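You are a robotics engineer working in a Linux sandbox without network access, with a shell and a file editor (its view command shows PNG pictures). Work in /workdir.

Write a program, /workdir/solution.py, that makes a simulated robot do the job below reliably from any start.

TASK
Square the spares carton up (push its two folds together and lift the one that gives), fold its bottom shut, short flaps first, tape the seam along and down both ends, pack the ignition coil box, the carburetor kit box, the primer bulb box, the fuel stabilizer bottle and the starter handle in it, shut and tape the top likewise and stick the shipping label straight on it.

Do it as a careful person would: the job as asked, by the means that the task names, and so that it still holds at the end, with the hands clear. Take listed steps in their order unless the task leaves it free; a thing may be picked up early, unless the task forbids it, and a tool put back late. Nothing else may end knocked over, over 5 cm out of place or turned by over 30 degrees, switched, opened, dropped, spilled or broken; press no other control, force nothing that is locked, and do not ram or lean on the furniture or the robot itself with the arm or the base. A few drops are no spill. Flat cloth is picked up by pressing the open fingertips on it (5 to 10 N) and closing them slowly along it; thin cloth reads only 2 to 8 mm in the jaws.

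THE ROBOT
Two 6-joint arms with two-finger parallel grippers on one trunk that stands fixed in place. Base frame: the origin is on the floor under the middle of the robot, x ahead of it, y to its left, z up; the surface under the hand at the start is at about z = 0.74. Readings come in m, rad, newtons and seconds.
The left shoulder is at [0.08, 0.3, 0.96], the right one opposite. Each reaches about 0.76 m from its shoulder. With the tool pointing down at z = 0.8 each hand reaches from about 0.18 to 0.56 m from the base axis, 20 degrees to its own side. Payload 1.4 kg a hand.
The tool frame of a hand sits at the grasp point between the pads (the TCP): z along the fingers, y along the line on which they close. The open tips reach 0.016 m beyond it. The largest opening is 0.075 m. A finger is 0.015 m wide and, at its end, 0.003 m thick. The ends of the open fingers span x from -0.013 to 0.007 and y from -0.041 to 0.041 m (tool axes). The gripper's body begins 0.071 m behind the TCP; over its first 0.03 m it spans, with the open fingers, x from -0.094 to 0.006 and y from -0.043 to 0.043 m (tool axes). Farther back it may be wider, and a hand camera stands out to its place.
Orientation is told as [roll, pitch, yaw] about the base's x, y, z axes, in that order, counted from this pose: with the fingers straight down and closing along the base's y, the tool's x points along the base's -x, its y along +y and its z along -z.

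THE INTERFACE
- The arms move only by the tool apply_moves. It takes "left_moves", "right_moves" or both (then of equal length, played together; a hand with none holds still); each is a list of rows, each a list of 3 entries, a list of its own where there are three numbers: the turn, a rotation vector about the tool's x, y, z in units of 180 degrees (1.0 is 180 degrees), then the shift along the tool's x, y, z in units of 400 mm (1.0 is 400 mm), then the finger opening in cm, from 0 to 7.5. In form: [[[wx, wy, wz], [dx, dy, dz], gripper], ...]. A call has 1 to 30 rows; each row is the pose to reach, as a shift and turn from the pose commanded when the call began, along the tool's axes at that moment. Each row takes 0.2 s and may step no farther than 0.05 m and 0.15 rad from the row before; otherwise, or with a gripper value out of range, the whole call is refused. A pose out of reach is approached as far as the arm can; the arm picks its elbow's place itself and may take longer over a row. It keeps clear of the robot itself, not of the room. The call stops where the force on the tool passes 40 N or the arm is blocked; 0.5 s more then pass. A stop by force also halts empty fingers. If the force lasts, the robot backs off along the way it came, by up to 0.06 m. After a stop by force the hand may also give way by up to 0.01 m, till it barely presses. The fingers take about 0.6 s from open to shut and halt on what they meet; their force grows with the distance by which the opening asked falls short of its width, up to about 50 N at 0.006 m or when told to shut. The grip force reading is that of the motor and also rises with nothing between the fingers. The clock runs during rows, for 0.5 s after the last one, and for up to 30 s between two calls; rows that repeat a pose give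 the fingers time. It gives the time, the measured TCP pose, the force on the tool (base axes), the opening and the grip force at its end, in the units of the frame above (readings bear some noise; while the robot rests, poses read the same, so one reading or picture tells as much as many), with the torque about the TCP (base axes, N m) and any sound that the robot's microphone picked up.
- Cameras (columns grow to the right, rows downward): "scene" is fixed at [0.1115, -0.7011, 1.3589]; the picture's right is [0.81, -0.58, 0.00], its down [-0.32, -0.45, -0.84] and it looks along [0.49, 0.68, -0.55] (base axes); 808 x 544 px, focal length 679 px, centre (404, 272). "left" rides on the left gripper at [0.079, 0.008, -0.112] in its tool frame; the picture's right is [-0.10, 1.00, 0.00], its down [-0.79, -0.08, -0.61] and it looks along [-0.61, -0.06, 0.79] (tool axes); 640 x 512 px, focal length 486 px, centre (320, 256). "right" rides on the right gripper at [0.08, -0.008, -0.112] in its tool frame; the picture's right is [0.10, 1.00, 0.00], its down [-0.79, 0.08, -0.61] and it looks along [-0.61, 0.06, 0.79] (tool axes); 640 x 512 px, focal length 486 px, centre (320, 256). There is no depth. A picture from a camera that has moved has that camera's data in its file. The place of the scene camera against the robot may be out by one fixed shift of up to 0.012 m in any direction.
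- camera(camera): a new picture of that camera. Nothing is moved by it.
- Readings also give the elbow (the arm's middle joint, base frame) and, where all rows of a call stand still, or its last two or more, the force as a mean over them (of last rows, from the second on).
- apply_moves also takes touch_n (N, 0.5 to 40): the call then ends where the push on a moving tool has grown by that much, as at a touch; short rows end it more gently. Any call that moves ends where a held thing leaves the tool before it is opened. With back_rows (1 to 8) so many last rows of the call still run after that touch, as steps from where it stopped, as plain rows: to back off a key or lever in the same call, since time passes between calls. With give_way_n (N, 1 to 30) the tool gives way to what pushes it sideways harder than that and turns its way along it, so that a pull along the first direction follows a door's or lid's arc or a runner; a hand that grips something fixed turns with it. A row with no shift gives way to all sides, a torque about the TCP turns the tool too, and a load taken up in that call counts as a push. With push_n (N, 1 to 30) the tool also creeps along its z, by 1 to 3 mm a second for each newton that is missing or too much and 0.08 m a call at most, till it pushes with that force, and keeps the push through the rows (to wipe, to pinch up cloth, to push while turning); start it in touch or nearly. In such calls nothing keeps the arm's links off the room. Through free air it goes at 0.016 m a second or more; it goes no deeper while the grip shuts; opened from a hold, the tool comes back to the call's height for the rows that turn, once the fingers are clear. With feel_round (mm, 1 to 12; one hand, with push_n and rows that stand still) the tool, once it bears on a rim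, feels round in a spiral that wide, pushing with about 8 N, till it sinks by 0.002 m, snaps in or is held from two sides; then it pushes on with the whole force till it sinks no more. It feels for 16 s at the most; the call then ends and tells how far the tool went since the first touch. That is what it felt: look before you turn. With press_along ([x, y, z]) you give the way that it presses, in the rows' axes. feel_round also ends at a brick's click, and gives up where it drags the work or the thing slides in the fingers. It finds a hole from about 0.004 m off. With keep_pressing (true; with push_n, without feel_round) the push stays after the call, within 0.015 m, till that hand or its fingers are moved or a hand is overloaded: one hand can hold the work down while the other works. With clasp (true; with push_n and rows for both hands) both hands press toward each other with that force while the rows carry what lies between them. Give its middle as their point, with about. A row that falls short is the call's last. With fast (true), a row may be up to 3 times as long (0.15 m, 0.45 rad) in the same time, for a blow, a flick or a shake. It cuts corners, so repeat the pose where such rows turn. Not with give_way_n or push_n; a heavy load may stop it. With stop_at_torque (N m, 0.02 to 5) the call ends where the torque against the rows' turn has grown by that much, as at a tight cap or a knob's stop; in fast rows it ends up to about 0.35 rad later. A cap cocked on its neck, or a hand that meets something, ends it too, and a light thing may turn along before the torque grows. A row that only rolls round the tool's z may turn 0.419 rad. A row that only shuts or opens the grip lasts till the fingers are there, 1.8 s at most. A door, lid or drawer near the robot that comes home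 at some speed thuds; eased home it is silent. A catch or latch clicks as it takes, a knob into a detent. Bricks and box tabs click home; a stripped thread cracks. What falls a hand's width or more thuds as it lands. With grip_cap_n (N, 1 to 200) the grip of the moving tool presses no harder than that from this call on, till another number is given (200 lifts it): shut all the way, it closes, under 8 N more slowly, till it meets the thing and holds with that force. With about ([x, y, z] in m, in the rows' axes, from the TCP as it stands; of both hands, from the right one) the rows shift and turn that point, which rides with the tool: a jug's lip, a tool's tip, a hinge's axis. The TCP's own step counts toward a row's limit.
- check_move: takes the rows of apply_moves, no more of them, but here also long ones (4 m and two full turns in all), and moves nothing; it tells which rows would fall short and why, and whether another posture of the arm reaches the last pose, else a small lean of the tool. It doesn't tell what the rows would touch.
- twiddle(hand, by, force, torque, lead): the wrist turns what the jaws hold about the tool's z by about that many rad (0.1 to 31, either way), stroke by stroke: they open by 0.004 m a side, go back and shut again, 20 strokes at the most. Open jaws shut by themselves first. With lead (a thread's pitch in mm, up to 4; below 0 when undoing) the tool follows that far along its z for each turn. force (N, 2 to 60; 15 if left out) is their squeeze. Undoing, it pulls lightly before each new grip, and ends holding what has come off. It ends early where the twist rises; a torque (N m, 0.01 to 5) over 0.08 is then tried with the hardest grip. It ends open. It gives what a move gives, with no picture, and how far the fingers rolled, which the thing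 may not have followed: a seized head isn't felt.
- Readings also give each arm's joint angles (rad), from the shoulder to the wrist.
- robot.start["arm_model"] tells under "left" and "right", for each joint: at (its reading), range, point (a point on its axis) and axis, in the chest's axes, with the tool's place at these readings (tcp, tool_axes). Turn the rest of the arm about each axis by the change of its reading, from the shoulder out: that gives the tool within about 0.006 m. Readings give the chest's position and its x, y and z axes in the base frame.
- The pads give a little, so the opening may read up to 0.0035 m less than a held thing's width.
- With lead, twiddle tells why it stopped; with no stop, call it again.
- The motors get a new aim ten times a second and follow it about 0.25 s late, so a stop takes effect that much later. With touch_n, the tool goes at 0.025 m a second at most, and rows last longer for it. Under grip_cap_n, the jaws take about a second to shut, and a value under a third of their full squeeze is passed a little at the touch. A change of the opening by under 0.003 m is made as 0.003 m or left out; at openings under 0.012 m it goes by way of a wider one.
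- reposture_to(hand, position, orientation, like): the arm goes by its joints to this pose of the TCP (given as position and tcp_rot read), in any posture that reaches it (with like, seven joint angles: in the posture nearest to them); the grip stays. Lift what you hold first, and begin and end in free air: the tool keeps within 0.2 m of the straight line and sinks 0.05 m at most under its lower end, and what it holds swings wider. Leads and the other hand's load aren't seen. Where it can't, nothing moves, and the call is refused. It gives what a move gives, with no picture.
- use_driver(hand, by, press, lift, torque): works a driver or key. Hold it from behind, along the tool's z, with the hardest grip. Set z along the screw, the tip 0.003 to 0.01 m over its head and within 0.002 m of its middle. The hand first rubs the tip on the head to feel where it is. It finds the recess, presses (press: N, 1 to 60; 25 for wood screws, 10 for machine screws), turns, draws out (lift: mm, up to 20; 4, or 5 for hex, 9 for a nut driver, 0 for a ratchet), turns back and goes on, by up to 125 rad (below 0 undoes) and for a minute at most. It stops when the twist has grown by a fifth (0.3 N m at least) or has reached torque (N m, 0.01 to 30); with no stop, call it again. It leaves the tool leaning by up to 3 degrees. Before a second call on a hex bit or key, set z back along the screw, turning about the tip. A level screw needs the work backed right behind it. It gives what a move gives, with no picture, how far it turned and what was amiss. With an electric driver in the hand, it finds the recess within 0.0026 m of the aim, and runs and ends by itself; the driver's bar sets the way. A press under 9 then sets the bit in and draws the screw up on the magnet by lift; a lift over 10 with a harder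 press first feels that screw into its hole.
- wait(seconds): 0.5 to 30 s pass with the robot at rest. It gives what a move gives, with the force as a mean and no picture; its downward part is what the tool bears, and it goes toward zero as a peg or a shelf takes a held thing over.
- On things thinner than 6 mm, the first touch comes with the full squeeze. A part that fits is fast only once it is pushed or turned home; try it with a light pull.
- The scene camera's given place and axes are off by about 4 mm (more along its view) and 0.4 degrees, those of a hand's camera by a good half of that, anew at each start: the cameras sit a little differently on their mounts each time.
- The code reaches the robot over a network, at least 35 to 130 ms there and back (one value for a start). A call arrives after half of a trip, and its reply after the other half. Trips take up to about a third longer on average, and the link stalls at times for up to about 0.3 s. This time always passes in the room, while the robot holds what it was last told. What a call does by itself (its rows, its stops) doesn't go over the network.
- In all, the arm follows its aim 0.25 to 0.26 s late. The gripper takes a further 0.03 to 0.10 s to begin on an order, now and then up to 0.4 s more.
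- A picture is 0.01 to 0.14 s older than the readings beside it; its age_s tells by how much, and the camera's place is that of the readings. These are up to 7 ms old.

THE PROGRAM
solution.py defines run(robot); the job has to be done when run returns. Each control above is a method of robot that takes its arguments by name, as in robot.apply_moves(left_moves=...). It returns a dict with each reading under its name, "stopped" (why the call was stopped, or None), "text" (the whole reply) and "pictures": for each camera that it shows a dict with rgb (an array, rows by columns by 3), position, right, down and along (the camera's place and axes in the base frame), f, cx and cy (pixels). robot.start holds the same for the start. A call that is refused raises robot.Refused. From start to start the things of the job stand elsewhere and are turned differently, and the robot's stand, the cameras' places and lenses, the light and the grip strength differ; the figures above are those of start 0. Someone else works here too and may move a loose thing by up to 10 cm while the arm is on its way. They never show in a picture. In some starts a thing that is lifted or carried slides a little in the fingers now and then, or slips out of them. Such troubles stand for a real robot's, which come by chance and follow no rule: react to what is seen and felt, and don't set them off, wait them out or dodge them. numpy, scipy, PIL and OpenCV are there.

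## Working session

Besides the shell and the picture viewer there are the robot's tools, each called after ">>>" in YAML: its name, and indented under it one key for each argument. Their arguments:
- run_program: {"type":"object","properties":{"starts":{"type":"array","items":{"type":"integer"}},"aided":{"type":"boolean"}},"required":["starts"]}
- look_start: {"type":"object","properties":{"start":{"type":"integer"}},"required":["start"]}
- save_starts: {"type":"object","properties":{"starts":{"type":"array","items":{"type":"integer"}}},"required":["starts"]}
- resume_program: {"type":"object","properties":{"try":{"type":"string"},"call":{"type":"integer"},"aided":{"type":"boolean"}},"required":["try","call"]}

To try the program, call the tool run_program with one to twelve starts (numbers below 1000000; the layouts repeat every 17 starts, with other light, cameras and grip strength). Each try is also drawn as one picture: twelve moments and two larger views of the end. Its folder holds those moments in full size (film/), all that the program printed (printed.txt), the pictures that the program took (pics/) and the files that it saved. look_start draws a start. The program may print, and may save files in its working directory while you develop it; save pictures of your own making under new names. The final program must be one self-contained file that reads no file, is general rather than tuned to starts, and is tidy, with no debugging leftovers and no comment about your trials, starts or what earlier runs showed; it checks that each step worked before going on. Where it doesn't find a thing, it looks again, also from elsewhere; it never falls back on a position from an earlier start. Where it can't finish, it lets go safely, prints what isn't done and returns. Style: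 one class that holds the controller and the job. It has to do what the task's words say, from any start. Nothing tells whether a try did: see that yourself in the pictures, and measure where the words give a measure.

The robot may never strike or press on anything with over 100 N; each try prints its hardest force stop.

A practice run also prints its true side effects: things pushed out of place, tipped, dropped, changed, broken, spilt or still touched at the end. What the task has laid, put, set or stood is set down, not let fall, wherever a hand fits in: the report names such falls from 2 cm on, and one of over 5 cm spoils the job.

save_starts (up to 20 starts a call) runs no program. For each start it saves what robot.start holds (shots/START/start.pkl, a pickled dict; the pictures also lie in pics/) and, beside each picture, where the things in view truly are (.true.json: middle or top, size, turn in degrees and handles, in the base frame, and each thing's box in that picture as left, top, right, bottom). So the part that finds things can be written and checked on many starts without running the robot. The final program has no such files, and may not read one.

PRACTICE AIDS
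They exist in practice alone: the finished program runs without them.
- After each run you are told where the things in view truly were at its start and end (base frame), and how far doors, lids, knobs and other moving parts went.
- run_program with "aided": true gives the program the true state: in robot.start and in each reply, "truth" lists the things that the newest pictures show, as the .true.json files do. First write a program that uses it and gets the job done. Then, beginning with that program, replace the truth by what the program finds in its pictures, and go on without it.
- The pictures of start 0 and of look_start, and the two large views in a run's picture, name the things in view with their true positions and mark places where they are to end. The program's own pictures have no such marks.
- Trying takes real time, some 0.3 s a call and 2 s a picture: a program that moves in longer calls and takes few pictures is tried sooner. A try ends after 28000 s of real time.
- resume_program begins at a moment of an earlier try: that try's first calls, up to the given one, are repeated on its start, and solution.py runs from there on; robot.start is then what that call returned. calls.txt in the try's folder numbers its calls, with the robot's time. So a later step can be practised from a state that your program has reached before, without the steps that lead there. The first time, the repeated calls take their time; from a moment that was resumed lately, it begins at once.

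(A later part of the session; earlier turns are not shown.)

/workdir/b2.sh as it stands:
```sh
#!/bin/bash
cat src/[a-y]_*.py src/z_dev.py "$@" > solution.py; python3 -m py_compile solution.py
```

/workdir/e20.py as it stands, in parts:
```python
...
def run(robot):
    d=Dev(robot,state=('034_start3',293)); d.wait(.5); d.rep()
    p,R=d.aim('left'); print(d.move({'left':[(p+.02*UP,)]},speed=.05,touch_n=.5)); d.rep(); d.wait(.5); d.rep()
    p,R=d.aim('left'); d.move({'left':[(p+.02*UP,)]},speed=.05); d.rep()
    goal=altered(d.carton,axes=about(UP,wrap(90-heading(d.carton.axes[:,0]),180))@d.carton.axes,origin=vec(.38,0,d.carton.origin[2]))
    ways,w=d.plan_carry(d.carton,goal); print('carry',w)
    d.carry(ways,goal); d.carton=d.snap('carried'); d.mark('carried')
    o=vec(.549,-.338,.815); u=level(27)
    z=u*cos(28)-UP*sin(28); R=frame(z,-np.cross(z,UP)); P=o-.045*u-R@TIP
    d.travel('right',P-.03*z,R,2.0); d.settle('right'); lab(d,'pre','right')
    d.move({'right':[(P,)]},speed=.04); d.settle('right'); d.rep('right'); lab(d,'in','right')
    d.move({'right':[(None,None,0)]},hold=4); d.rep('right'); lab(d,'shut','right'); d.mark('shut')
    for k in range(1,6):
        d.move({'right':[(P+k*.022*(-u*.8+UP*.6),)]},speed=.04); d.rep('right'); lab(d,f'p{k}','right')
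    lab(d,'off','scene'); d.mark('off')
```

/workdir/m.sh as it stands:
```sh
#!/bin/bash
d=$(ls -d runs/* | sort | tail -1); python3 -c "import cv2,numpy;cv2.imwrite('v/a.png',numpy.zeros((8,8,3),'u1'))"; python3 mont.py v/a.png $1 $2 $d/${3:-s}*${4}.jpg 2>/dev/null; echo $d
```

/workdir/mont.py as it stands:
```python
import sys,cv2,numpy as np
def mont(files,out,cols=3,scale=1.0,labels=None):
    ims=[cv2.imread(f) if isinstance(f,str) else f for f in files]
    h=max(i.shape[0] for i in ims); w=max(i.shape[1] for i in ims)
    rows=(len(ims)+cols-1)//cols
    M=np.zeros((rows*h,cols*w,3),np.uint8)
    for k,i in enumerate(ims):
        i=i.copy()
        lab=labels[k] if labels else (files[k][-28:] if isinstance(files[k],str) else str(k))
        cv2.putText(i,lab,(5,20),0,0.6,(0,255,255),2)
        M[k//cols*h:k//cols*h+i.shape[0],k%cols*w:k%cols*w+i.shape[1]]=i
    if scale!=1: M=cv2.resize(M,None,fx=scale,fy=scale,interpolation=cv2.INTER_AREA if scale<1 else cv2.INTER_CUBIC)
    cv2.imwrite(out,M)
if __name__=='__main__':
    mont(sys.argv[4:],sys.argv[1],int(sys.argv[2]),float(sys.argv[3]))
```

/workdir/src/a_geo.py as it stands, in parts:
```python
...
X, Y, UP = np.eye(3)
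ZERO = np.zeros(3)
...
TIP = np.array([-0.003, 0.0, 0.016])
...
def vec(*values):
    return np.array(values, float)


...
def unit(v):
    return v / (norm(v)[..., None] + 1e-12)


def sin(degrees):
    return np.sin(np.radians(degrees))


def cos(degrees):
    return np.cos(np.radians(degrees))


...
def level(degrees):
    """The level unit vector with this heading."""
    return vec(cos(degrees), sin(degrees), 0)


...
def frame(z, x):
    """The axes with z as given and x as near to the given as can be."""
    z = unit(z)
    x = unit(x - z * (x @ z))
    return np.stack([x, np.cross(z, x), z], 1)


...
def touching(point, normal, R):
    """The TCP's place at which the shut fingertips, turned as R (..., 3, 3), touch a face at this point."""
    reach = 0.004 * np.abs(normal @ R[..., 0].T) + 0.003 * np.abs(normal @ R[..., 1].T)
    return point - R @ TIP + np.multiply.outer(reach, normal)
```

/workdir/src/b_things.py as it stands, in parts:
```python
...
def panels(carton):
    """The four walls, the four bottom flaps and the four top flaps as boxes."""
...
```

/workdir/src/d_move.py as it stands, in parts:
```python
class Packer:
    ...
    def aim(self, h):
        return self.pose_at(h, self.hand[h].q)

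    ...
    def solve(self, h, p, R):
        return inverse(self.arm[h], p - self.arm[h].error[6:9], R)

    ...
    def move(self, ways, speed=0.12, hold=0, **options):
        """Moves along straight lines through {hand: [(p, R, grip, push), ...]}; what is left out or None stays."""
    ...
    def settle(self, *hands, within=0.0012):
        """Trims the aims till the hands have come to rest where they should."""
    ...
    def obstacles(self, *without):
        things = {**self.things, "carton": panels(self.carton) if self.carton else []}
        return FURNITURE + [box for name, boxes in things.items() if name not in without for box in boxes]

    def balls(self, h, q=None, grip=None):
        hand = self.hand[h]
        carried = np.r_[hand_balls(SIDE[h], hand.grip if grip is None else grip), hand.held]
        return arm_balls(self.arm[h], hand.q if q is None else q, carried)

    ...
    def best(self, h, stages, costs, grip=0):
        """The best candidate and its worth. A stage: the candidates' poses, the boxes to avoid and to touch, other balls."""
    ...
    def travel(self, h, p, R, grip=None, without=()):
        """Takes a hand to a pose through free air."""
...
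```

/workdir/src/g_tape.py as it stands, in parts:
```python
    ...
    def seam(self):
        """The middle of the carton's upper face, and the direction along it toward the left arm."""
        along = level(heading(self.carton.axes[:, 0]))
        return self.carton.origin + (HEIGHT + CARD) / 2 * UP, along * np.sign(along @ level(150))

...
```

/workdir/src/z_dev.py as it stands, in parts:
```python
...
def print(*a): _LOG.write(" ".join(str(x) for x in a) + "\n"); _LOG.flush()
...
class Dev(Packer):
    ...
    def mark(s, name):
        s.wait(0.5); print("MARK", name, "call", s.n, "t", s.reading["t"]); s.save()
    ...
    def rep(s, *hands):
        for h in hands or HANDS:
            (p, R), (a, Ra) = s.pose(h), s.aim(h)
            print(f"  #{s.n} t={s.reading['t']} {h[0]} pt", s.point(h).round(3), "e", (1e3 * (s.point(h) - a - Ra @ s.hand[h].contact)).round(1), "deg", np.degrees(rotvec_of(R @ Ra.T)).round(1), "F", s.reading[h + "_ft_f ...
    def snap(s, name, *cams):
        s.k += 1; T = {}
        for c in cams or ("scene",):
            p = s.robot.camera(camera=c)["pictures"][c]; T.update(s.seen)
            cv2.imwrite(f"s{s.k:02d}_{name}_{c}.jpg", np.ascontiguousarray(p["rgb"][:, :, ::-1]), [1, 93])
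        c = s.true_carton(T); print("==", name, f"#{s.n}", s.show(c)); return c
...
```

>>> resume_program:
  try: "034_start3"
  call: 293
  aided: true

```text
start 3: the program crashed; ended at 387 s after 1 calls; force stops 0; side effects: none; picture: runs/035_start3/film.png
truly, at the start (base frame, m): spares carton middle [0.357, 0.124, 0.742], turned -76.0 degrees; ignition coil box middle [0.568, 0.298, 0.758], turned -24.0 degrees; spares carton inside top [0.316, 0.114, 0.818], turned -76.0 degrees; carburetor kit box middle [0.275, 0.443, 0.752], turned 23.0 degrees; primer bulb box middle [0.443, 0.494, 0.756], turned -74.0 degrees; fuel stabilizer bottle middle [0.397, 0.355, 0.753], turned -61.0 degrees; starter handle middle [0.289, 0.322, 0.75], turned -93.0 degrees; shipping label middle [0.549, -0.338, 0.815], turned -63.0 degrees; spares carton back bottom flap middle [0.308, -0.042, 0.751], turned to 0.0 degrees (shut 90.0, open 0.0); spares carton right bottom flap middle [0.319, -0.071, 0.744], turned to -0.0 degrees (shut 90.0, open 0.0); spares carton front bottom flap middle [0.273, 0.103, 0.742], turned to 0.0 degrees (shut 90.0, open 0.0); spares carton back wall middle [0.392, -0.022, 0.751], turned to 178.0 degrees (shut 90.0, open 0.0); spares carton left bottom flap middle [0.27, 0.134, 0.748], turned to 0.0 degrees (shut 90.0, open 0.0); spares carton right wall middle [0.399, -0.052, 0.744], turned to 2.0 degrees (shut 90.0, open 0.0); spares carton left wall middle [0.35, 0.153, 0.748], turned to 2.0 degrees (shut 90.0, open 0.0); spares carton back top flap middle [0.476, -0.002, 0.751], turned to 0.0 degrees (shut 90.0, open 0.0)
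truly, at the end (base frame, m): spares carton middle [0.363, -0.086, 0.864], turned -36.0 degrees; spares carton inside top [0.408, -0.023, 0.906], turned -36.0 degrees; carburetor kit box middle [0.275, 0.443, 0.752], turned 23.0 degrees; primer bulb box middle [0.443, 0.494, 0.756], turned -74.0 degrees; fuel stabilizer bottle middle [0.397, 0.355, 0.753], turned -61.0 degrees; starter handle middle [0.289, 0.322, 0.75], turned -93.0 degrees; shipping label middle [0.549, -0.338, 0.815], turned -63.0 degrees; spares carton back bottom flap middle [0.435, 0.005, 0.912], turned to 90.4 degrees (shut 90.0, open 0.0); red tape gun middle [0.408, -0.354, 0.769], turned 90.0 degrees; spares carton right bottom flap middle [0.467, -0.064, 0.906], turned to 93.3 degrees (shut 90.0, open 0.0); spares carton back wall middle [0.457, 0.036, 0.864], turned to 92.4 degrees (shut 90.0, open 0.0); spares carton front bottom flap middle [0.385, -0.055, 0.912], turned to 90.3 degrees (shut 90.0, open 0.0); label feeder middle [0.572, -0.326, 0.777], turned -63.0 degrees; spares carton right wall middle [0.497, -0.087, 0.864], turned to 87.6 degrees (shut 90.0, open 0.0); spares carton right top flap middle [0.497, -0.087, 0.782], turned to 0.2 degrees (shut 90.0, open 0.0); spares carton front top flap middle [0.364, -0.085, 0.778], turned to 1.5 degrees (shut 90.0, open 0.0)
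truly, parts that move: spares carton back bottom flap turns from 90 (shut) to 0 (open) degrees: 0 at the start, 0 to 90.4 on the way, 90.4 at the end; spares carton right bottom flap turns from 90 (shut) to 0 (open) degrees: -0 at the start, -0 to 93.3 on the way, 93.3 at the end; spares carton front bottom flap turns from 90 (shut) to 0 (open) degrees: 0 at the start, 0 to 90.3 on the way, 90.3 at the end; spares carton back wall turns from 90 (shut) to 0 (open) degrees: 178 at the start, 92.4 to 178 on the way, 92.4 at the end; spares carton left bottom flap turns from 90 (shut) to 0 (open) degrees: 0 at the start, 0 to 91.1 on the way, 91.1 at the end; spares carton right wall turns from 90 (shut) to 0 (open) degrees: 2 at the start, 2 to 87.6 on the way, 87.6 at the end; spares carton left wall turns from 90 (shut) to 0 (open) degrees: 2 at the start, 2 to 87.6 on the way, 87.6 at the end; spares carton back top flap turns from 90 (shut) to 0 (open) degrees: 0 at the start, 0 to 0 on the way, 0 at the end
Traceback (most recent call last):
  File "solution.py", line 854, in run
    p,R=d.aim('left'); print(d.move({'left':[(p+.02*UP,)]},speed=.05,touch_n=.5)); d.rep(); d.wait(.5); d.rep()
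                             ~~~~~~^^^^^^^^^^^^^^^^^^^^^^^^^^^^^^^^^^^^^^^^^^^^^
  File "solution.py", line 432, in move
    raise RuntimeError(f"the {h} hand can't reach where it has to go")
RuntimeError: the left hand can't reach where it has to go
```

```bash
cd /workdir; cat runs/035_start3/log.txt; cat fake.py | head -70; python3 - <<'EOF'
import pickle,numpy as np
np.set_printoptions(precision=3,suppress=True)
s=pickle.load(open('shots/3/start.pkl','rb'))
print(s['arm_model']['left']['range'])
f=open('runs/034_start3/states.pkl','rb')
try:
    while True: n,b=pickle.load(f)
except EOFError: pass
st=pickle.loads(b); print(n,st['hand']['left'].q)
EOF
```

```text
  #294 t=386.5 l pt [0.449 0.012 0.957] e [-5.3  5.6 -7. ] deg [2.4 2.3 0. ] F [-1.3, 0.9, -1.5] w 0.0 28.4 cmd [ 2. -0.  1.] [0.4 0.1 0.2]
  #294 t=386.5 r pt [ 0.453 -0.36   0.811] e [0.2 1.7 2. ] deg [-0.1 -0.3  0.2] F [0.2, 0.4, 0.5] w 0.0499 0.0 cmd [ 1. -3.  6.] [-0.5 -0.2 -0.1]
"""kinematic stand-in for the robot, to check plans offline"""
import pickle,sys,numpy as np
class Fake:
    class Refused(Exception): pass
    def __init__(s,G,start=3,q=None,truth=None):
        s.G=G; s.start=pickle.load(open(f'/workdir/shots/{start}/start.pkl','rb')); s.r=dict(s.start); s.truth=truth
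        s.arm={h:G['make_arm'](s.start['arm_model'][h],np.array(s.start['chest position']),np.array(s.start['chest axes'])) for h in G['HANDS']}
        s.cmd={h:(np.array(s.r[h+'_position']),G['Rotation'].from_euler('xyz',s.r[h+'_tcp_rot']).as_matrix()@G['DOWN']) for h in s.arm}
        for h,c in (q or {}).items(): s.put(h,*c)
        s.start=dict(s.r,truth=truth); s.rows=0
    def put(s,h,p,R):
        G=s.G; s.cmd[h]=(p,R); q,m=G['inverse'](s.arm[h],p,R)
        s.r[h+'_position']=p; s.r[h+'_tcp_rot']=G['Rotation'].from_matrix(R@G['DOWN']).as_euler('xyz'); s.r[h+'_joint angles']=np.insert(q[0],2,0)
    def apply_moves(s,**kw):
        G=s.G
        for h in s.arm:
            if h+'_moves' in kw:
                rows=kw[h+'_moves']; assert len(rows)<=30; p0,R0=s.cmd[h]; n=len(rows)
                for w,d,g in rows:
                    p,R=p0+R0@np.array(d)*.4,R0@G['turn'](np.array(w)*np.pi)
                    assert np.linalg.norm(p-s.cmd[h][0])<.05 and np.linalg.norm(G['rotvec_of'](R.T@s.cmd[h][1]))<.15
                    s.put(h,p,R)
        return s.wait(.2*n+.5)
    def wait(s,seconds): s.r['t']=round(s.r['t']+seconds,1); return dict(s.r,stopped=None,text='',truth=s.truth)
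    def camera(s,camera): return dict(pictures={camera:s.start['pictures'][camera]},truth=s.truth)
[[-2.58309, 3.01942], [-1.53589, 2.05949], [0.0, 0.0], [0.03491, 3.05433], [-1.53589, 1.53589], [0.03491, 3.10669], [-2.05949, 2.05949]]
292 [0.453 0.895 0.592 1.419 1.116 0.298]
```

```bash
cd /workdir; python3 - <<'EOF'
s=open('e20.py').read()
s=s.replace("print(d.move({'left':[(p+.02*UP,)]},speed=.05,touch_n=.5))","print(d.move({'left':[(p+vec(-.03,.03,0),)]},speed=.05,touch_n=.5))")
s=s.replace("d.move({'left':[(p+.02*UP,)]},speed=.05); d.rep()","d.move({'left':[(p+vec(-.03,.03,0),)]},speed=.05); d.rep()")
open('e20.py','w').write(s)
EOF
./b2.sh e20.py
```

```text
(no output)
```

>>> resume_program:
  try: "034_start3"
  call: 293
  aided: true

```text
start 3: the program ran to its end; ended at 430 s after 36 calls; force stops 0; side effects: none; picture: runs/036_start3/film.png
truly, at the start (base frame, m): spares carton middle [0.357, 0.124, 0.742], turned -76.0 degrees; ignition coil box middle [0.568, 0.298, 0.758], turned -24.0 degrees; spares carton inside top [0.316, 0.114, 0.818], turned -76.0 degrees; carburetor kit box middle [0.275, 0.443, 0.752], turned 23.0 degrees; primer bulb box middle [0.443, 0.494, 0.756], turned -74.0 degrees; fuel stabilizer bottle middle [0.397, 0.355, 0.753], turned -61.0 degrees; starter handle middle [0.289, 0.322, 0.75], turned -93.0 degrees; shipping label middle [0.549, -0.338, 0.815], turned -63.0 degrees; spares carton back bottom flap middle [0.308, -0.042, 0.751], turned to 0.0 degrees (shut 90.0, open 0.0); spares carton right bottom flap middle [0.319, -0.071, 0.744], turned to -0.0 degrees (shut 90.0, open 0.0); spares carton front bottom flap middle [0.273, 0.103, 0.742], turned to 0.0 degrees (shut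 90.0, open 0.0); spares carton back wall middle [0.392, -0.022, 0.751], turned to 178.0 degrees (shut 90.0, open 0.0); spares carton left bottom flap middle [0.27, 0.134, 0.748], turned to 0.0 degrees (shut 90.0, open 0.0); spares carton right wall middle [0.399, -0.052, 0.744], turned to 2.0 degrees (shut 90.0, open 0.0); spares carton left wall middle [0.35, 0.153, 0.748], turned to 2.0 degrees (shut 90.0, open 0.0); spares carton back top flap middle [0.476, -0.002, 0.751], turned to 0.0 degrees (shut 90.0, open 0.0)
truly, at the end (base frame, m): spares carton middle [0.303, 0.002, 0.864], turned -90.0 degrees; ignition coil box middle [0.568, 0.298, 0.758], turned -24.0 degrees; carburetor kit box middle [0.275, 0.443, 0.752], turned 23.0 degrees; primer bulb box middle [0.443, 0.494, 0.756], turned -74.0 degrees; fuel stabilizer bottle middle [0.397, 0.355, 0.753], turned -61.0 degrees; starter handle middle [0.289, 0.322, 0.75], turned -93.0 degrees; shipping label middle [0.549, -0.338, 0.815], turned -63.0 degrees; red tape gun middle [0.408, -0.354, 0.769], turned 90.0 degrees; spares carton front bottom flap middle [0.341, 0.002, 0.912], turned to 90.2 degrees (shut 90.0, open 0.0); spares carton back bottom flap middle [0.418, -0.004, 0.912], turned to 90.3 degrees (shut 90.0, open 0.0); spares carton back wall middle [0.457, -0.005, 0.864], turned to 92.4 degrees (shut 90.0, open 0.0); spares carton front top flap middle [0.304, 0.002, 0.778], turned to 1.4 degrees (shut 90.0, open 0.0); label feeder middle [0.572, -0.326, 0.777], turned -63.0 degrees; spares carton right bottom flap middle [0.381, -0.07, 0.906], turned to 93.2 degrees (shut 90.0, open 0.0); spares carton right wall middle [0.38, -0.108, 0.864], turned to 87.6 degrees (shut 90.0, open 0.0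); spares carton right top flap middle [0.379, -0.108, 0.782], turned to 0.2 degrees (shut 90.0, open 0.0)
truly, parts that move: spares carton back bottom flap turns from 90 (shut) to 0 (open) degrees: 0 at the start, 0 to 90.4 on the way, 90.3 at the end; spares carton right bottom flap turns from 90 (shut) to 0 (open) degrees: -0 at the start, -0 to 93.3 on the way, 93.2 at the end; spares carton front bottom flap turns from 90 (shut) to 0 (open) degrees: 0 at the start, 0 to 90.3 on the way, 90.2 at the end; spares carton back wall turns from 90 (shut) to 0 (open) degrees: 178 at the start, 92.4 to 178 on the way, 92.4 at the end; spares carton left bottom flap turns from 90 (shut) to 0 (open) degrees: 0 at the start, 0 to 0 on the way, 0 at the end; spares carton right wall turns from 90 (shut) to 0 (open) degrees: 2 at the start, 2 to 87.6 on the way, 87.6 at the end; spares carton left wall turns from 90 (shut) to 0 (open) degrees: 2 at the start, 2 to 2 on the way, 2 at the end; spares carton back top flap turns from 90 (shut) to 0 (open) degrees: 0 at the start, -0.4 to 0 on the way, -0.4 at the end
```

```bash
cd /workdir; cat $(ls -d runs/* | tail -1)/log.txt; ./m.sh 3 0.7 s right
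```

```text
  #294 t=386.5 l pt [0.449 0.012 0.957] e [-5.3  5.6 -7. ] deg [2.4 2.3 0. ] F [-1.0, 0.1, -0.2] w 0.0 28.1 cmd [ 1.  5. -5.] [1.9 0.7 0.4]
  #294 t=386.5 r pt [ 0.453 -0.36   0.811] e [0.2 1.7 2. ] deg [-0.1 -0.3  0.2] F [-0.4, 0.6, 0.8] w 0.0499 0.1 cmd [ 5. -3.  7.] [-0.6 -1.2 -0.2]
  STOP 295 ["stopped in row 1 (left hand): the force on the tool changed by as much as was asked; the commanded pose now lies on the row's line, as far along as the tool got"]
False
  #295 t=387.5 l pt [0.449 0.013 0.957] e [-0.  0. -0.] deg [0. 0. 0.] F [0.3, 0.0, -0.3] w 0.0 28.6 cmd [-2. -1.  1.] [-0.3  0.3 -0.2]
  #295 t=387.5 r pt [ 0.453 -0.361  0.811] e [0. 0. 0.] deg [0. 0. 0.] F [0.3, 0.9, 0.3] w 0.0499 0.0 cmd [-3. -4.  0.] [-0.8  0.7 -0.2]
  #296 t=388.5 l pt [0.449 0.013 0.957] e [-0.  0. -0.] deg [0. 0. 0.] F [-0.6, -0.2, -0.1] w 0.0 28.3 cmd [ 3.  1. -0.] [ 0.  -0.9  0.1]
  #296 t=388.5 r pt [ 0.453 -0.361  0.811] e [0. 0. 0.] deg [0. 0. 0.] F [0.4, 0.1, -0.3] w 0.0499 0.0 cmd [-2. -1.  1.] [-0.3  0.3 -0.3]
  #297 t=390.1 l pt [0.419 0.044 0.951] e [ 0.2  1.4 -6.1] deg [0.2 0.7 0.3] F [4.1, -2.0, 1.2] w 0.0 28.2 cmd [-24.   9. -11.] [ 3.8  6.8 -0.3]
  #297 t=390.1 r pt [ 0.453 -0.361  0.811] e [0. 0. 0.] deg [0. 0. 0.] F [-0.1, 0.2, -0.3] w 0.0499 0.0 cmd [ 0. -1.  1.] [-0.2 -0.1 -0. ]
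carry 0.5985064471287551
== carried #303 at [0.38  0.002 0.864] x -90.3 z [ 0. -0. -1.] skew 88 bot [90 93 90 ?] top [1 0 0 ?]
MARK carried call 304 t 408.5
== pre #309 at [0.38  0.002 0.864] x -90.2 z [ 0. -0. -1.] skew 88 bot [90 93 90 ?] top [1 ? 0 ?]
   label {'centre': [0.549, -0.338, 0.815], 'size': [0.076, 0.114, 0.0], 'yaw': -63.0, 'tilt': 0, 'foot_top_z': [0.814, 0.816]}
  #313 t=419.0 r pt [ 0.514 -0.36   0.82 ] e [ 4.7 -1.5  5.4] deg [-0.2 -1.4  0.1] F [1.4, -0.1, 3.4] w 0.0196 0.1 cmd [-2.  2. -0.] [0.5 0.3 0.2]
== in #314 at [0.38  0.002 0.864] x -90.2 z [ 0. -0. -1.] skew 88 bot [90 93 90 ?] top [1 ? 0 ?]
   label {'centre': [0.549, -0.338, 0.815], 'size': [0.076, 0.114, 0.0], 'yaw': -63.0, 'tilt': 0, 'foot_top_z': [0.814, 0.816]}
  #315 t=420.8 r pt [ 0.509 -0.358  0.813] e [-0.1  0.1 -2.3] deg [0.2 0.5 0.1] F [-0.2, -0.3, 0.7] w 0.0 40.2 cmd [4. 1. 8.] [ 0.1 -1.3  0.5]
== shut #316 at [0.38  0.002 0.864] x -90.2 z [ 0. -0. -1.] skew 88 bot [90 93 90 ?] top [1 ? 0 ?]
   label {'centre': [0.549, -0.338, 0.815], 'size': [0.076, 0.114, 0.0], 'yaw': -63.0, 'tilt': 0, 'foot_top_z': [0.814, 0.816]}
MARK shut call 317 t 421.9
  #318 t=423.1 r pt [ 0.481 -0.365  0.809] e [-12.    1.  -18.9] deg [ 0.7  3.4 -0.6] F [1.0, -0.8, -2.1] w 0.0 39.7 cmd [1. 7. 1.] [ 1.8 -0.3  1.1]
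== p1 #319 at [0.38  0.002 0.864] x -90.2 z [ 0. -0. -1.] skew 88 bot [90 93 90 ?] top [1 ? 0 ?]
   label {'centre': [0.549, -0.338, 0.815], 'size': [0.076, 0.114, 0.0], 'yaw': -63.0, 'tilt': 0, 'foot_top_z': [0.814, 0.816]}
  #320 t=424.3 r pt [ 0.467 -0.374  0.824] e [-10.2   0.2 -17.3] deg [ 0.5  3.2 -0.7] F [0.5, -0.1, -0.9] w 0.0 40.3 cmd [ 3.  1. -2.] [ 0.4  0.1 -0. ]
== p2 #321 at [0.38  0.002 0.864] x -90.2 z [ 0. -0. -1.] skew 88 bot [90 93 90 ?] top [1 ? 0 ?]
   label {'centre': [0.549, -0.338, 0.815], 'size': [0.076, 0.114, 0.0], 'yaw': -63.0, 'tilt': 0, 'foot_top_z': [0.814, 0.816]}
  #322 t=425.6 r pt [ 0.452 -0.382  0.838] e [-10.1   0.6 -16.8] deg [ 0.6  3.1 -0.5] F [1.7, 0.7, -0.2] w 0.0 40.2 cmd [ 0. -0. -6.] [ 0.3  0.9 -0.3]
== p3 #323 at [0.38  0.002 0.864] x -90.2 z [ 0. -0. -1.] skew 88 bot [90 93 90 ?] top [1 ? 0 ?]
   label {'centre': [0.549, -0.338, 0.815], 'size': [0.076, 0.114, 0.0], 'yaw': -63.0, 'tilt': 0, 'foot_top_z': [0.814, 0.816]}
  #324 t=426.8 r pt [ 0.437 -0.39   0.853] e [ -9.1   0.3 -15. ] deg [ 0.6  3.  -0.6] F [0.6, -0.7, -0.5] w 0.0 40.3 cmd [ 2.  3. -2.] [0.7 0.3 0.4]
== p4 #325 at [0.38  0.002 0.864] x -90.2 z [ 0. -0. -1.] skew 88 bot [90 93 90 ?] top [1 ? 0 ?]
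   label {'centre': [0.549, -0.338, 0.815], 'size': [0.076, 0.114, 0.0], 'yaw': -63.0, 'tilt': 0, 'foot_top_z': [0.814, 0.816]}
  #326 t=428.3 r pt [ 0.422 -0.397  0.867] e [ -8.6   1.1 -13.8] deg [ 0.9  2.7 -0.5] F [0.5, 0.5, -0.5] w 0.0 39.9 cmd [-1.  1. -6.] [ 0.4  0.9 -0.5]
== p5 #327 at [0.38  0.002 0.864] x -90.2 z [ 0. -0. -1.] skew 88 bot [90 93 90 ?] top [1 ? 0 ?]
   label {'centre': [0.549, -0.338, 0.815], 'size': [0.076, 0.114, 0.0], 'yaw': -63.0, 'tilt': 0, 'foot_top_z': [0.814, 0.816]}
== off #328 at [0.38  0.002 0.864] x -90.2 z [ 0. -0. -1.] skew 88 bot [90 93 90 ?] top [1 0 ? ?]
   label {'centre': [0.549, -0.338, 0.815], 'size': [0.076, 0.114, 0.0], 'yaw': -63.0, 'tilt': 0, 'foot_top_z': [0.814, 0.816]}
MARK off call 329 t 429.5
runs/036_start3
```

View /workdir/v/a.png

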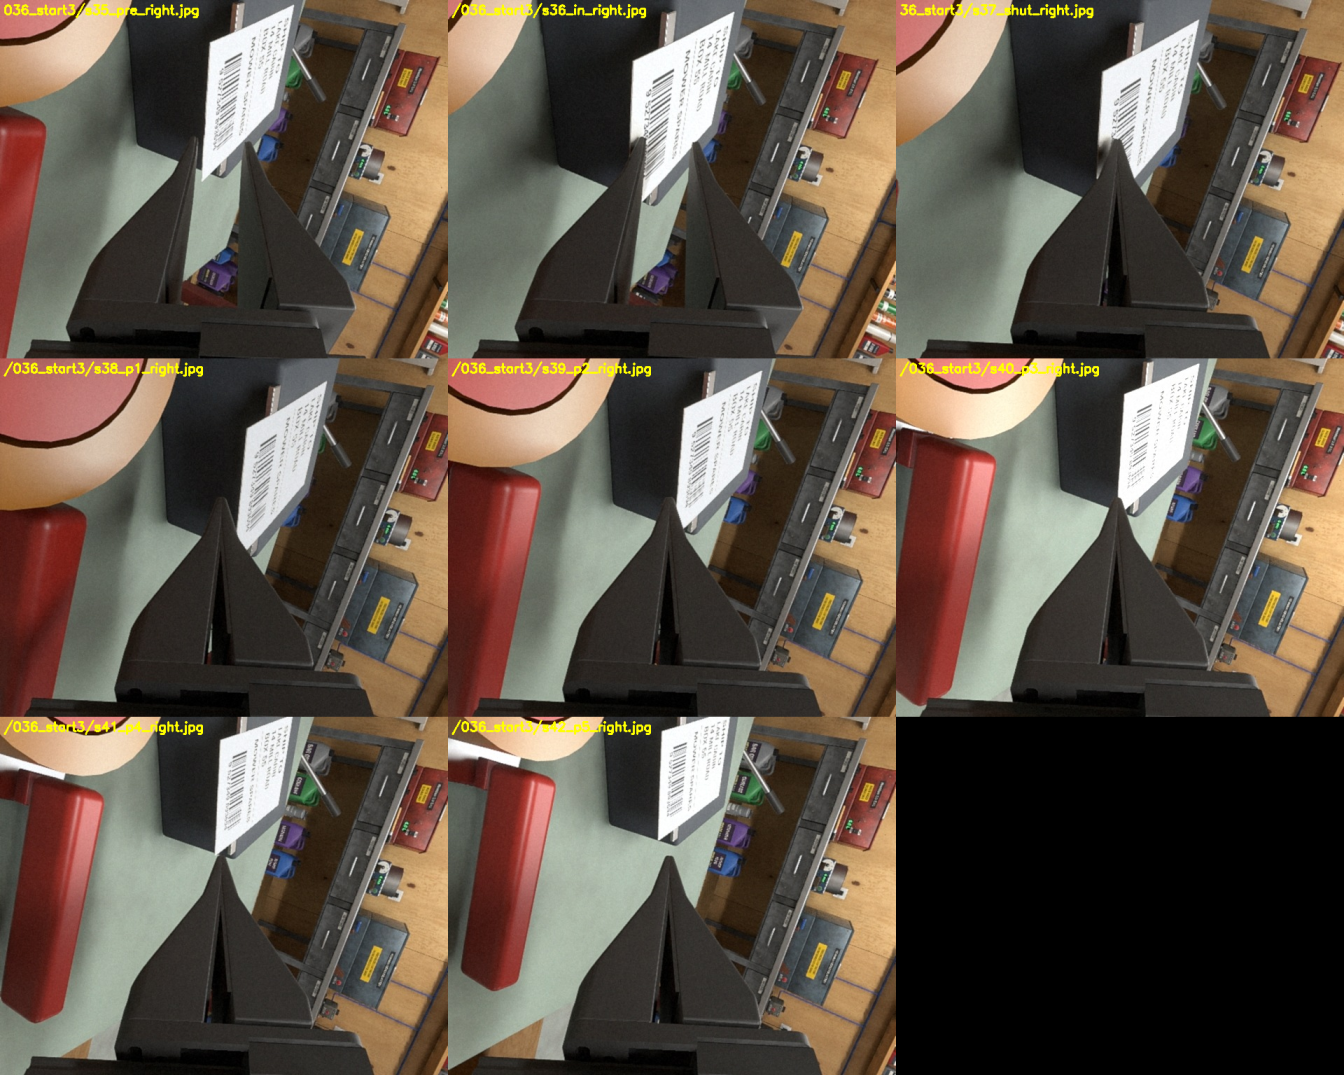

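```bash
cd /workdir; grep -h "STOP" runs/*/log.txt runs/*/printed.txt | sed 's/STOP [0-9]*//' | sed 's/[0-9]\+/N/g' | sort | uniq -c | sort -rn | cut -c1-420 | head -20
cat > e21.py <<'EOF'
def lab(d,name,*cams):
    d.snap(name,*cams); t=d.seen.get('shipping label'); print('   label',t and {k:t[k] for k in t if k!='name'})
def run(robot):
    d=Dev(robot,state=('036_start3',329)); d.hand['right'].trim=np.zeros(6)
    o=vec(.549,-.338,.815); u=level(27)
    z=u*cos(28)-UP*sin(28); R=frame(z,-np.cross(z,UP)); P=o-.043*u-R@TIP
    d.travel('right',P-.035*u,R,3.0); d.settle('right'); d.rep('right'); lab(d,'pre','right')
    d.move({'right':[(P,)]},speed=.04); d.rep('right'); lab(d,'in','right')
    d.move({'right':[(None,None,0)]},hold=4); d.rep('right'); lab(d,'shut','right'); d.mark('shut')
    for k in range(1,6):
        d.move({'right':[(P+k*.022*(-u*.8+UP*.6),)]},speed=.04); d.rep('right'); lab(d,f'p{k}','right')
    lab(d,'off','scene'); d.mark('off')
EOF
./b2.sh e21.py
```

```text
      2    stopped in row N (right hand): the held thing left the tool; the commanded pose is now the measured one ["right joints allow a turn about the tool's z of: [N.N, -N.N]", 'stopped in row N (right hand): the held thing left the tool; the commanded pose is now the measured one']
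      2    ['left hand out of reach, approached as far as the arm can: row N (row N: the arm would meet the other arm; short by N.N m and N.N rad)']
      1    ["stopped in row N (left hand): the force on the tool changed by as much as was asked; the commanded pose now lies on the row's line, as far along as the tool got"]
      1    None ['right hand out of reach, approached as far as the arm can: row N (row N: the arm would meet the other arm; short by N.N m and N.N rad)', "right joints allow a turn about the tool's z of: [N.N, N.N]"]
      1    None ['right hand out of reach, approached as far as the arm can: row N (row N: the arm would meet the other arm; short by N.N m and N.N rad)', "right joints allow a turn about the tool's z of: [N.N, N.N]", 'the left forearm leant on something, up to N N']
```

>>> resume_program:
  try: "036_start3"
  call: 329
  aided: true

```text
start 3: the program ran to its end; ended at 443 s after 19 calls; force stops 0; side effects: spares label is still touched; picture: runs/037_start3/film.png
truly, at the start (base frame, m): spares carton middle [0.357, 0.124, 0.742], turned -76.0 degrees; ignition coil box middle [0.568, 0.298, 0.758], turned -24.0 degrees; spares carton inside top [0.316, 0.114, 0.818], turned -76.0 degrees; carburetor kit box middle [0.275, 0.443, 0.752], turned 23.0 degrees; primer bulb box middle [0.443, 0.494, 0.756], turned -74.0 degrees; fuel stabilizer bottle middle [0.397, 0.355, 0.753], turned -61.0 degrees; starter handle middle [0.289, 0.322, 0.75], turned -93.0 degrees; shipping label middle [0.549, -0.338, 0.815], turned -63.0 degrees; spares carton back bottom flap middle [0.308, -0.042, 0.751], turned to 0.0 degrees (shut 90.0, open 0.0); spares carton right bottom flap middle [0.319, -0.071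, 0.744], turned to -0.0 degrees (shut 90.0, open 0.0); spares carton front bottom flap middle [0.273, 0.103, 0.742], turned to 0.0 degrees (shut 90.0, open 0.0); spares carton back wall middle [0.392, -0.022, 0.751], turned to 178.0 degrees (shut 90.0, open 0.0); spares carton left bottom flap middle [0.27, 0.134, 0.748], turned to 0.0 degrees (shut 90.0, open 0.0); spares carton right wall middle [0.399, -0.052, 0.744], turned to 2.0 degrees (shut 90.0, open 0.0); spares carton left wall middle [0.35, 0.153, 0.748], turned to 2.0 degrees (shut 90.0, open 0.0); spares carton back top flap middle [0.476, -0.002, 0.751], turned to 0.0 degrees (shut 90.0, open 0.0)
truly, at the end (base frame, m): spares carton middle [0.303, 0.002, 0.864], turned -90.0 degrees; ignition coil box middle [0.568, 0.298, 0.758], turned -24.0 degrees; carburetor kit box middle [0.275, 0.443, 0.752], turned 23.0 degrees; primer bulb box middle [0.443, 0.494, 0.756], turned -74.0 degrees; fuel stabilizer bottle middle [0.397, 0.355, 0.753], turned -61.0 degrees; starter handle middle [0.289, 0.322, 0.75], turned -93.0 degrees; shipping label middle [0.46, -0.385, 0.853], turned -64.0 degrees; red tape gun middle [0.408, -0.354, 0.769], turned 90.0 degrees; spares carton front bottom flap middle [0.341, 0.002, 0.912], turned to 90.2 degrees (shut 90.0, open 0.0); spares carton back bottom flap middle [0.418, -0.004, 0.912], turned to 90.3 degrees (shut 90.0, open 0.0); spares carton back wall middle [0.457, -0.005, 0.864], turned to 92.4 degrees (shut 90.0, open 0.0); spares carton front top flap middle [0.304, 0.002, 0.778], turned to 1.4 degrees (shut 90.0, open 0.0); label feeder middle [0.572, -0.326, 0.777], turned -63.0 degrees; spares carton right bottom flap middle [0.381, -0.07, 0.906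], turned to 93.2 degrees (shut 90.0, open 0.0); spares carton right wall middle [0.38, -0.108, 0.864], turned to 87.6 degrees (shut 90.0, open 0.0); spares carton right top flap middle [0.379, -0.108, 0.782], turned to 0.2 degrees (shut 90.0, open 0.0)
truly, parts that move: spares carton back bottom flap turns from 90 (shut) to 0 (open) degrees: 0 at the start, 0 to 90.4 on the way, 90.3 at the end; spares carton right bottom flap turns from 90 (shut) to 0 (open) degrees: -0 at the start, -0 to 93.3 on the way, 93.2 at the end; spares carton front bottom flap turns from 90 (shut) to 0 (open) degrees: 0 at the start, 0 to 90.3 on the way, 90.2 at the end; spares carton back wall turns from 90 (shut) to 0 (open) degrees: 178 at the start, 92.4 to 178 on the way, 92.4 at the end; spares carton left bottom flap turns from 90 (shut) to 0 (open) degrees: 0 at the start, 0 to 0 on the way, 0 at the end; spares carton right wall turns from 90 (shut) to 0 (open) degrees: 2 at the start, 2 to 87.6 on the way, 87.6 at the end; spares carton left wall turns from 90 (shut) to 0 (open) degrees: 2 at the start, 2 to 2 on the way, 2 at the end; spares carton back top flap turns from 90 (shut) to 0 (open) degrees: 0 at the start, 0 to 0 on the way, 0 at the end
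```

```bash
cd /workdir; grep -v "^==" $(ls -d runs/* | tail -1)/log.txt; ./m.sh 3 0.6 s
```

```text
  #330 t=431.1 r pt [ 0.479 -0.373  0.816] e [-0.2  0.2  1.1] deg [-0.   0.   0.1] F [-1.8, 0.7, 0.0] w 0.0301 0.0 cmd [ 2. -7.  5.] [-1.5 -1.  -0.8]
   label {'centre': [0.549, -0.338, 0.815], 'size': [0.076, 0.114, 0.0], 'yaw': -63.0, 'tilt': 0, 'foot_top_z': [0.814, 0.816]}
  #332 t=432.7 r pt [ 0.511 -0.356  0.816] e [-0.1  1.7  0.7] deg [ 0.4 -0.   0.4] F [-1.3, 0.1, 0.9] w 0.0301 0.0 cmd [-2. -2. -1.] [-0.3  0.4 -0.4]
   label {'centre': [0.549, -0.338, 0.815], 'size': [0.076, 0.114, 0.0], 'yaw': -63.0, 'tilt': 0, 'foot_top_z': [0.814, 0.816]}
  #334 t=434.6 r pt [ 0.513 -0.355  0.821] e [2.3 2.4 6.2] deg [ 0.9 -1.2  0.8] F [-3.4, -1.0, 1.8] w 0.0002 52.3 cmd [1. 3. 3.] [ 0.5 -0.6  0.7]
   label {'centre': [0.551, -0.337, 0.824], 'size': [0.076, 0.114, 0.0], 'yaw': -63.0, 'tilt': 0, 'foot_top_z': [0.815, 0.834]}
MARK shut call 336 t 435.7
  #337 t=436.9 r pt [ 0.495 -0.365  0.826] e [ 0.5  0.2 -1.8] deg [ 0.2 -0.3 -0. ] F [3.5, 1.3, -0.8] w 0.0002 52.3 cmd [-0. -0. -4.] [0.3 0.  0.1]
   label {'centre': [0.534, -0.345, 0.826], 'size': [0.076, 0.114, 0.0], 'yaw': -64.0, 'tilt': 5, 'foot_top_z': [0.815, 0.837]}
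  #339 t=438.1 r pt [ 0.476 -0.373  0.838] e [-2.9 -0.  -3.9] deg [ 0.2  0.4 -0.2] F [1.4, -0.3, -0.7] w 0.0002 51.5 cmd [-1.  3. -2.] [0.8 0.1 0.6]
   label {'centre': [0.514, -0.355, 0.832], 'size': [0.076, 0.114, 0.0], 'yaw': -64.0, 'tilt': 15, 'foot_top_z': [0.815, 0.848]}
  #341 t=439.4 r pt [ 0.462 -0.383  0.852] e [-2.  -1.2 -2.9] deg [ 0.2  0.2 -0.2] F [0.5, -0.6, -0.7] w 0.0002 52.4 cmd [ 1.  3. -1.] [1.2 0.2 0.4]
   label {'centre': [0.497, -0.364, 0.839], 'size': [0.076, 0.114, 0.0], 'yaw': -64.0, 'tilt': 25, 'foot_top_z': [0.815, 0.862]}
  #343 t=440.6 r pt [ 0.447 -0.391  0.864] e [-1.1 -1.4 -3.6] deg [ 0.3  0.2 -0.2] F [1.2, -1.0, -2.0] w 0.0002 52.4 cmd [2. 5. 3.] [ 1.6 -1.   1.5]
   label {'centre': [0.479, -0.375, 0.845], 'size': [0.076, 0.114, 0.0], 'yaw': -64.0, 'tilt': 33, 'foot_top_z': [0.815, 0.875]}
  #345 t=441.8 r pt [ 0.43  -0.399  0.878] e [-1.8 -1.4 -3.2] deg [ 0.1  0.4 -0.2] F [-0.4, 0.3, -1.0] w 0.0002 52.0 cmd [ 0.  0. -3.] [ 0.1 -0.  -0.1]
   label {'centre': [0.459, -0.385, 0.852], 'size': [0.076, 0.114, 0.0], 'yaw': -64.0, 'tilt': 43, 'foot_top_z': [0.816, 0.888]}
   label {'centre': [0.459, -0.385, 0.852], 'size': [0.076, 0.114, 0.0], 'yaw': -64.0, 'tilt': 42, 'foot_top_z': [0.817, 0.888]}
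MARK off call 348 t 443.0
runs/037_start3
```

View /workdir/v/a.png

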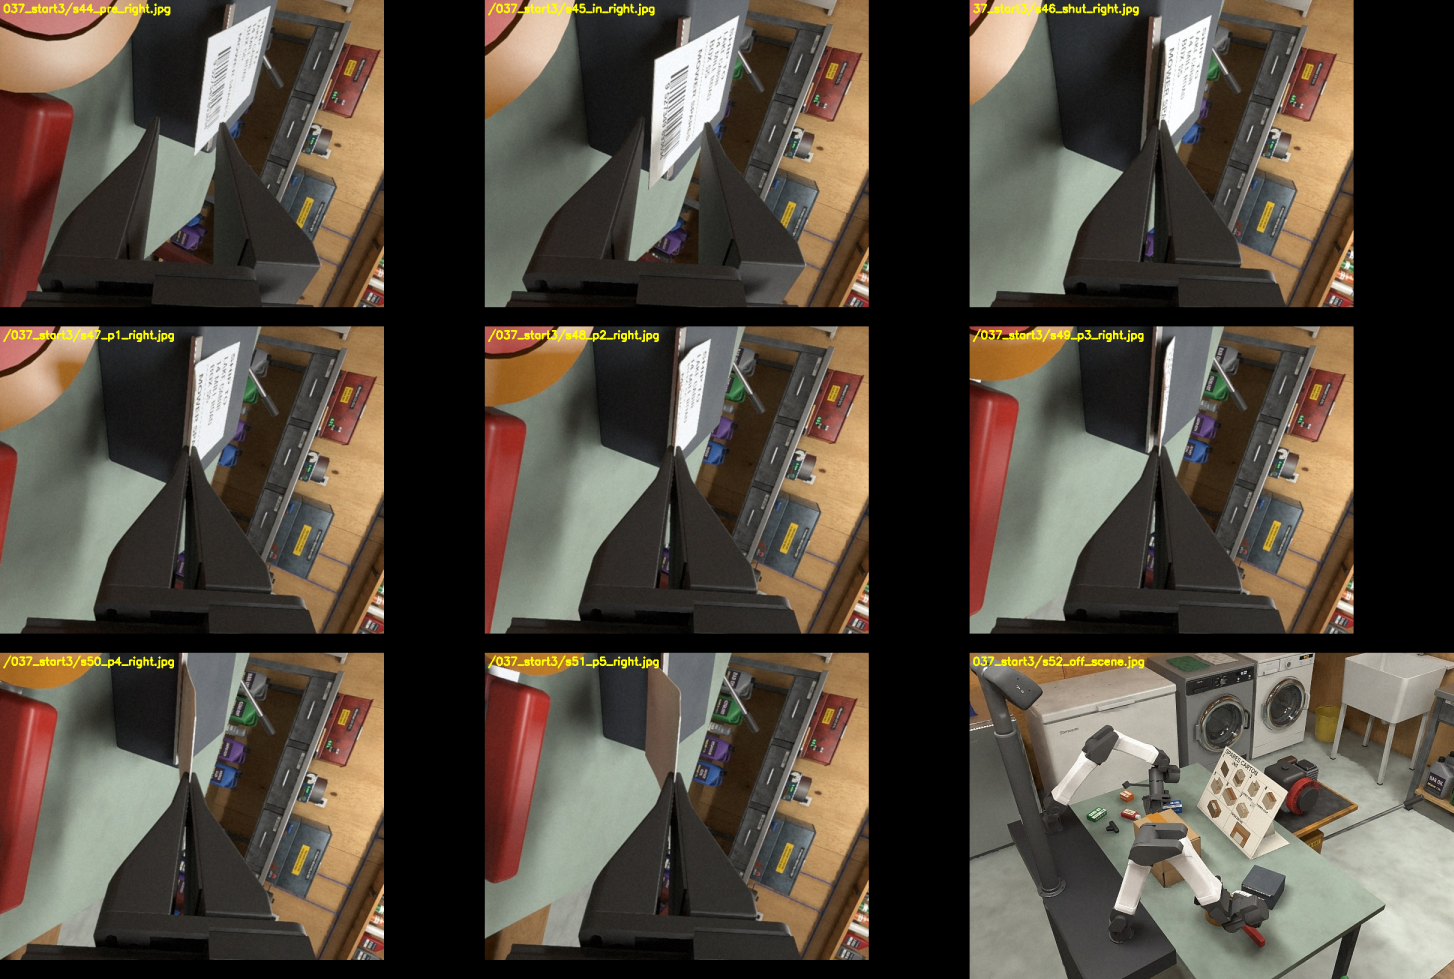

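```bash
cd /workdir
cat > e22.py <<'EOF'
def lab(d,name,*cams):
    d.snap(name,*cams); t=d.seen.get('shipping label'); print('   label',t and {k:t[k] for k in t if k not in('name','size')})
def run(robot):
    d=Dev(robot,state=('037_start3',348)); top,u=d.seam(); print(top,u); side=np.cross(UP,u)
    z=u*cos(28)-UP*sin(28); R=frame(z,-np.cross(z,UP)); far=top+.057*u
    def at(a,up=0): return far+.099*(-u*cos(a)+UP*sin(a))+up*UP-R@TIP,R
    d.move({'right':[(d.aim('right')[0]+.05*UP,)]})
    T=d.turns; P=touching(top+.04*u,UP,T); boxes=d.obstacles('carton'); other=d.balls('right',d.solve('right',*at(5))[0])
    k,w=d.best('left',[(P+x*u+y*side+h*UP,T,boxes,panels(d.carton),o) for x,y,h,o in((0,0,0,other),(.03,0,.05,other),(-.09,.025,0,None),(-.09,-.025,0,None))],1+T[:,:,2]@unit(UP+.5*u)); print(k,w,T[k][:,2])
    d.travel('left',P[k]+.06*u+.04*UP,T[k],0)
    d.travel('right',*at(42,.03)); d.settle('right'); lab(d,'over','left','scene')
    d.move({'right':[at(42)]},speed=.04); lab(d,'a42','left')
    d.move({'right':[at(a) for a in(35,28,20)]},speed=.04); lab(d,'a20','left')
    d.move({'right':[at(a) for a in(12,5)]},speed=.04); d.rep(); lab(d,'a5','left','right')
    d.move({'left':[(P[k]+.015*UP,),(P[k],),(None,None,None,-5*UP)]},speed=.05); d.rep(); lab(d,'press','left'); d.mark('press')
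    d.move({'right':[(None,None,1.0)]},hold=2); d.move({'right':[(at(5)[0]-.04*u,)]},speed=.04); d.rep(); lab(d,'out','right','left')
    d.move({'right':[(at(5)[0]-.1*u+.05*UP,)]})
    for y in (0,.025,-.025):
        a=P[k]+y*side
        d.move({'left':[(a+.008*UP,None,None,ZERO),(a,),(a+.01*u,None,None,-4*UP),(a-.09*u,),(None,None,None,ZERO),(a-.09*u+.01*UP,)]},speed=.07); d.rep('left'); lab(d,'rub','right')
    d.move({'left':[(P[k]+.06*u+.08*UP,)]}); lab(d,'done','left','scene')
EOF
./b2.sh e22.py
```

```text
(no output)
```

>>> resume_program:
  try: "037_start3"
  call: 348
  aided: true

```text
start 3: the program ran to its end; ended at 484 s after 32 calls; force stops 0; side effects: none; picture: runs/038_start3/film.png
truly, at the start (base frame, m): spares carton middle [0.357, 0.124, 0.742], turned -76.0 degrees; ignition coil box middle [0.568, 0.298, 0.758], turned -24.0 degrees; spares carton inside top [0.316, 0.114, 0.818], turned -76.0 degrees; carburetor kit box middle [0.275, 0.443, 0.752], turned 23.0 degrees; primer bulb box middle [0.443, 0.494, 0.756], turned -74.0 degrees; fuel stabilizer bottle middle [0.397, 0.355, 0.753], turned -61.0 degrees; starter handle middle [0.289, 0.322, 0.75], turned -93.0 degrees; shipping label middle [0.549, -0.338, 0.815], turned -63.0 degrees; spares carton back bottom flap middle [0.308, -0.042, 0.751], turned to 0.0 degrees (shut 90.0, open 0.0); spares carton right bottom flap middle [0.319, -0.071, 0.744], turned to -0.0 degrees (shut 90.0, open 0.0); spares carton front bottom flap middle [0.273, 0.103, 0.742], turned to 0.0 degrees (shut 90.0, open 0.0); spares carton back wall middle [0.392, -0.022, 0.751], turned to 178.0 degrees (shut 90.0, open 0.0); spares carton left bottom flap middle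 [0.27, 0.134, 0.748], turned to 0.0 degrees (shut 90.0, open 0.0); spares carton right wall middle [0.399, -0.052, 0.744], turned to 2.0 degrees (shut 90.0, open 0.0); spares carton left wall middle [0.35, 0.153, 0.748], turned to 2.0 degrees (shut 90.0, open 0.0); spares carton back top flap middle [0.476, -0.002, 0.751], turned to 0.0 degrees (shut 90.0, open 0.0)
truly, at the end (base frame, m): spares carton middle [0.297, -0.187, 0.864], turned -71.0 degrees; ignition coil box middle [0.568, 0.298, 0.758], turned -24.0 degrees; spares carton inside top [0.369, -0.162, 0.906], turned -71.0 degrees; carburetor kit box middle [0.275, 0.443, 0.752], turned 23.0 degrees; primer bulb box middle [0.443, 0.494, 0.756], turned -74.0 degrees; fuel stabilizer bottle middle [0.397, 0.355, 0.753], turned -61.0 degrees; starter handle middle [0.289, 0.322, 0.75], turned -93.0 degrees; shipping label middle [0.369, -0.164, 0.914], turned 16.0 degrees; spares carton back bottom flap middle [0.408, -0.155, 0.912], turned to 90.3 degrees (shut 90.0, open 0.0); spares carton front bottom flap middle [0.333, -0.174, 0.912], turned to 90.2 degrees (shut 90.0, open 0.0); spares carton left bottom flap middle [0.347, -0.1, 0.908], turned to 90.5 degrees (shut 90.0, open 0.0); spares carton right bottom flap middle [0.394, -0.229, 0.906], turned to 93.1 degrees (shut 90.0, open 0.0); spares carton back wall middle [0.444, -0.143, 0.864], turned to 92.4 degrees (shut 90.0, open 0.0); spares carton left wall middle [0.336, -0.064, 0.864], turned to 87.6 degrees (shut 90.0, open 0.0); spares carton right wall middle [0.405, -0.266, 0.864], turned to 87.6 degrees (shut 90.0, open 0.0); spares carton back top flap middle [0.444, -0.143, 0.778], turned to -0.0 degrees (shut 90.0, open 0.0)
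truly, parts that move: spares carton back bottom flap turns from 90 (shut) to 0 (open) degrees: 0 at the start, 0 to 90.3 on the way, 90.3 at the end; spares carton right bottom flap turns from 90 (shut) to 0 (open) degrees: -0 at the start, -0 to 93.2 on the way, 93.1 at the end; spares carton front bottom flap turns from 90 (shut) to 0 (open) degrees: 0 at the start, 0 to 90.2 on the way, 90.2 at the end; spares carton back wall turns from 90 (shut) to 0 (open) degrees: 178 at the start, 92.4 to 178 on the way, 92.4 at the end; spares carton left bottom flap turns from 90 (shut) to 0 (open) degrees: 0 at the start, 0 to 91 on the way, 90.5 at the end; spares carton right wall turns from 90 (shut) to 0 (open) degrees: 2 at the start, 2 to 87.6 on the way, 87.6 at the end; spares carton left wall turns from 90 (shut) to 0 (open) degrees: 2 at the start, 2 to 87.6 on the way, 87.6 at the end; spares carton back top flap turns from 90 (shut) to 0 (open) degrees: 0 at the start, -0.4 to 0 on the way, -0 at the end
```

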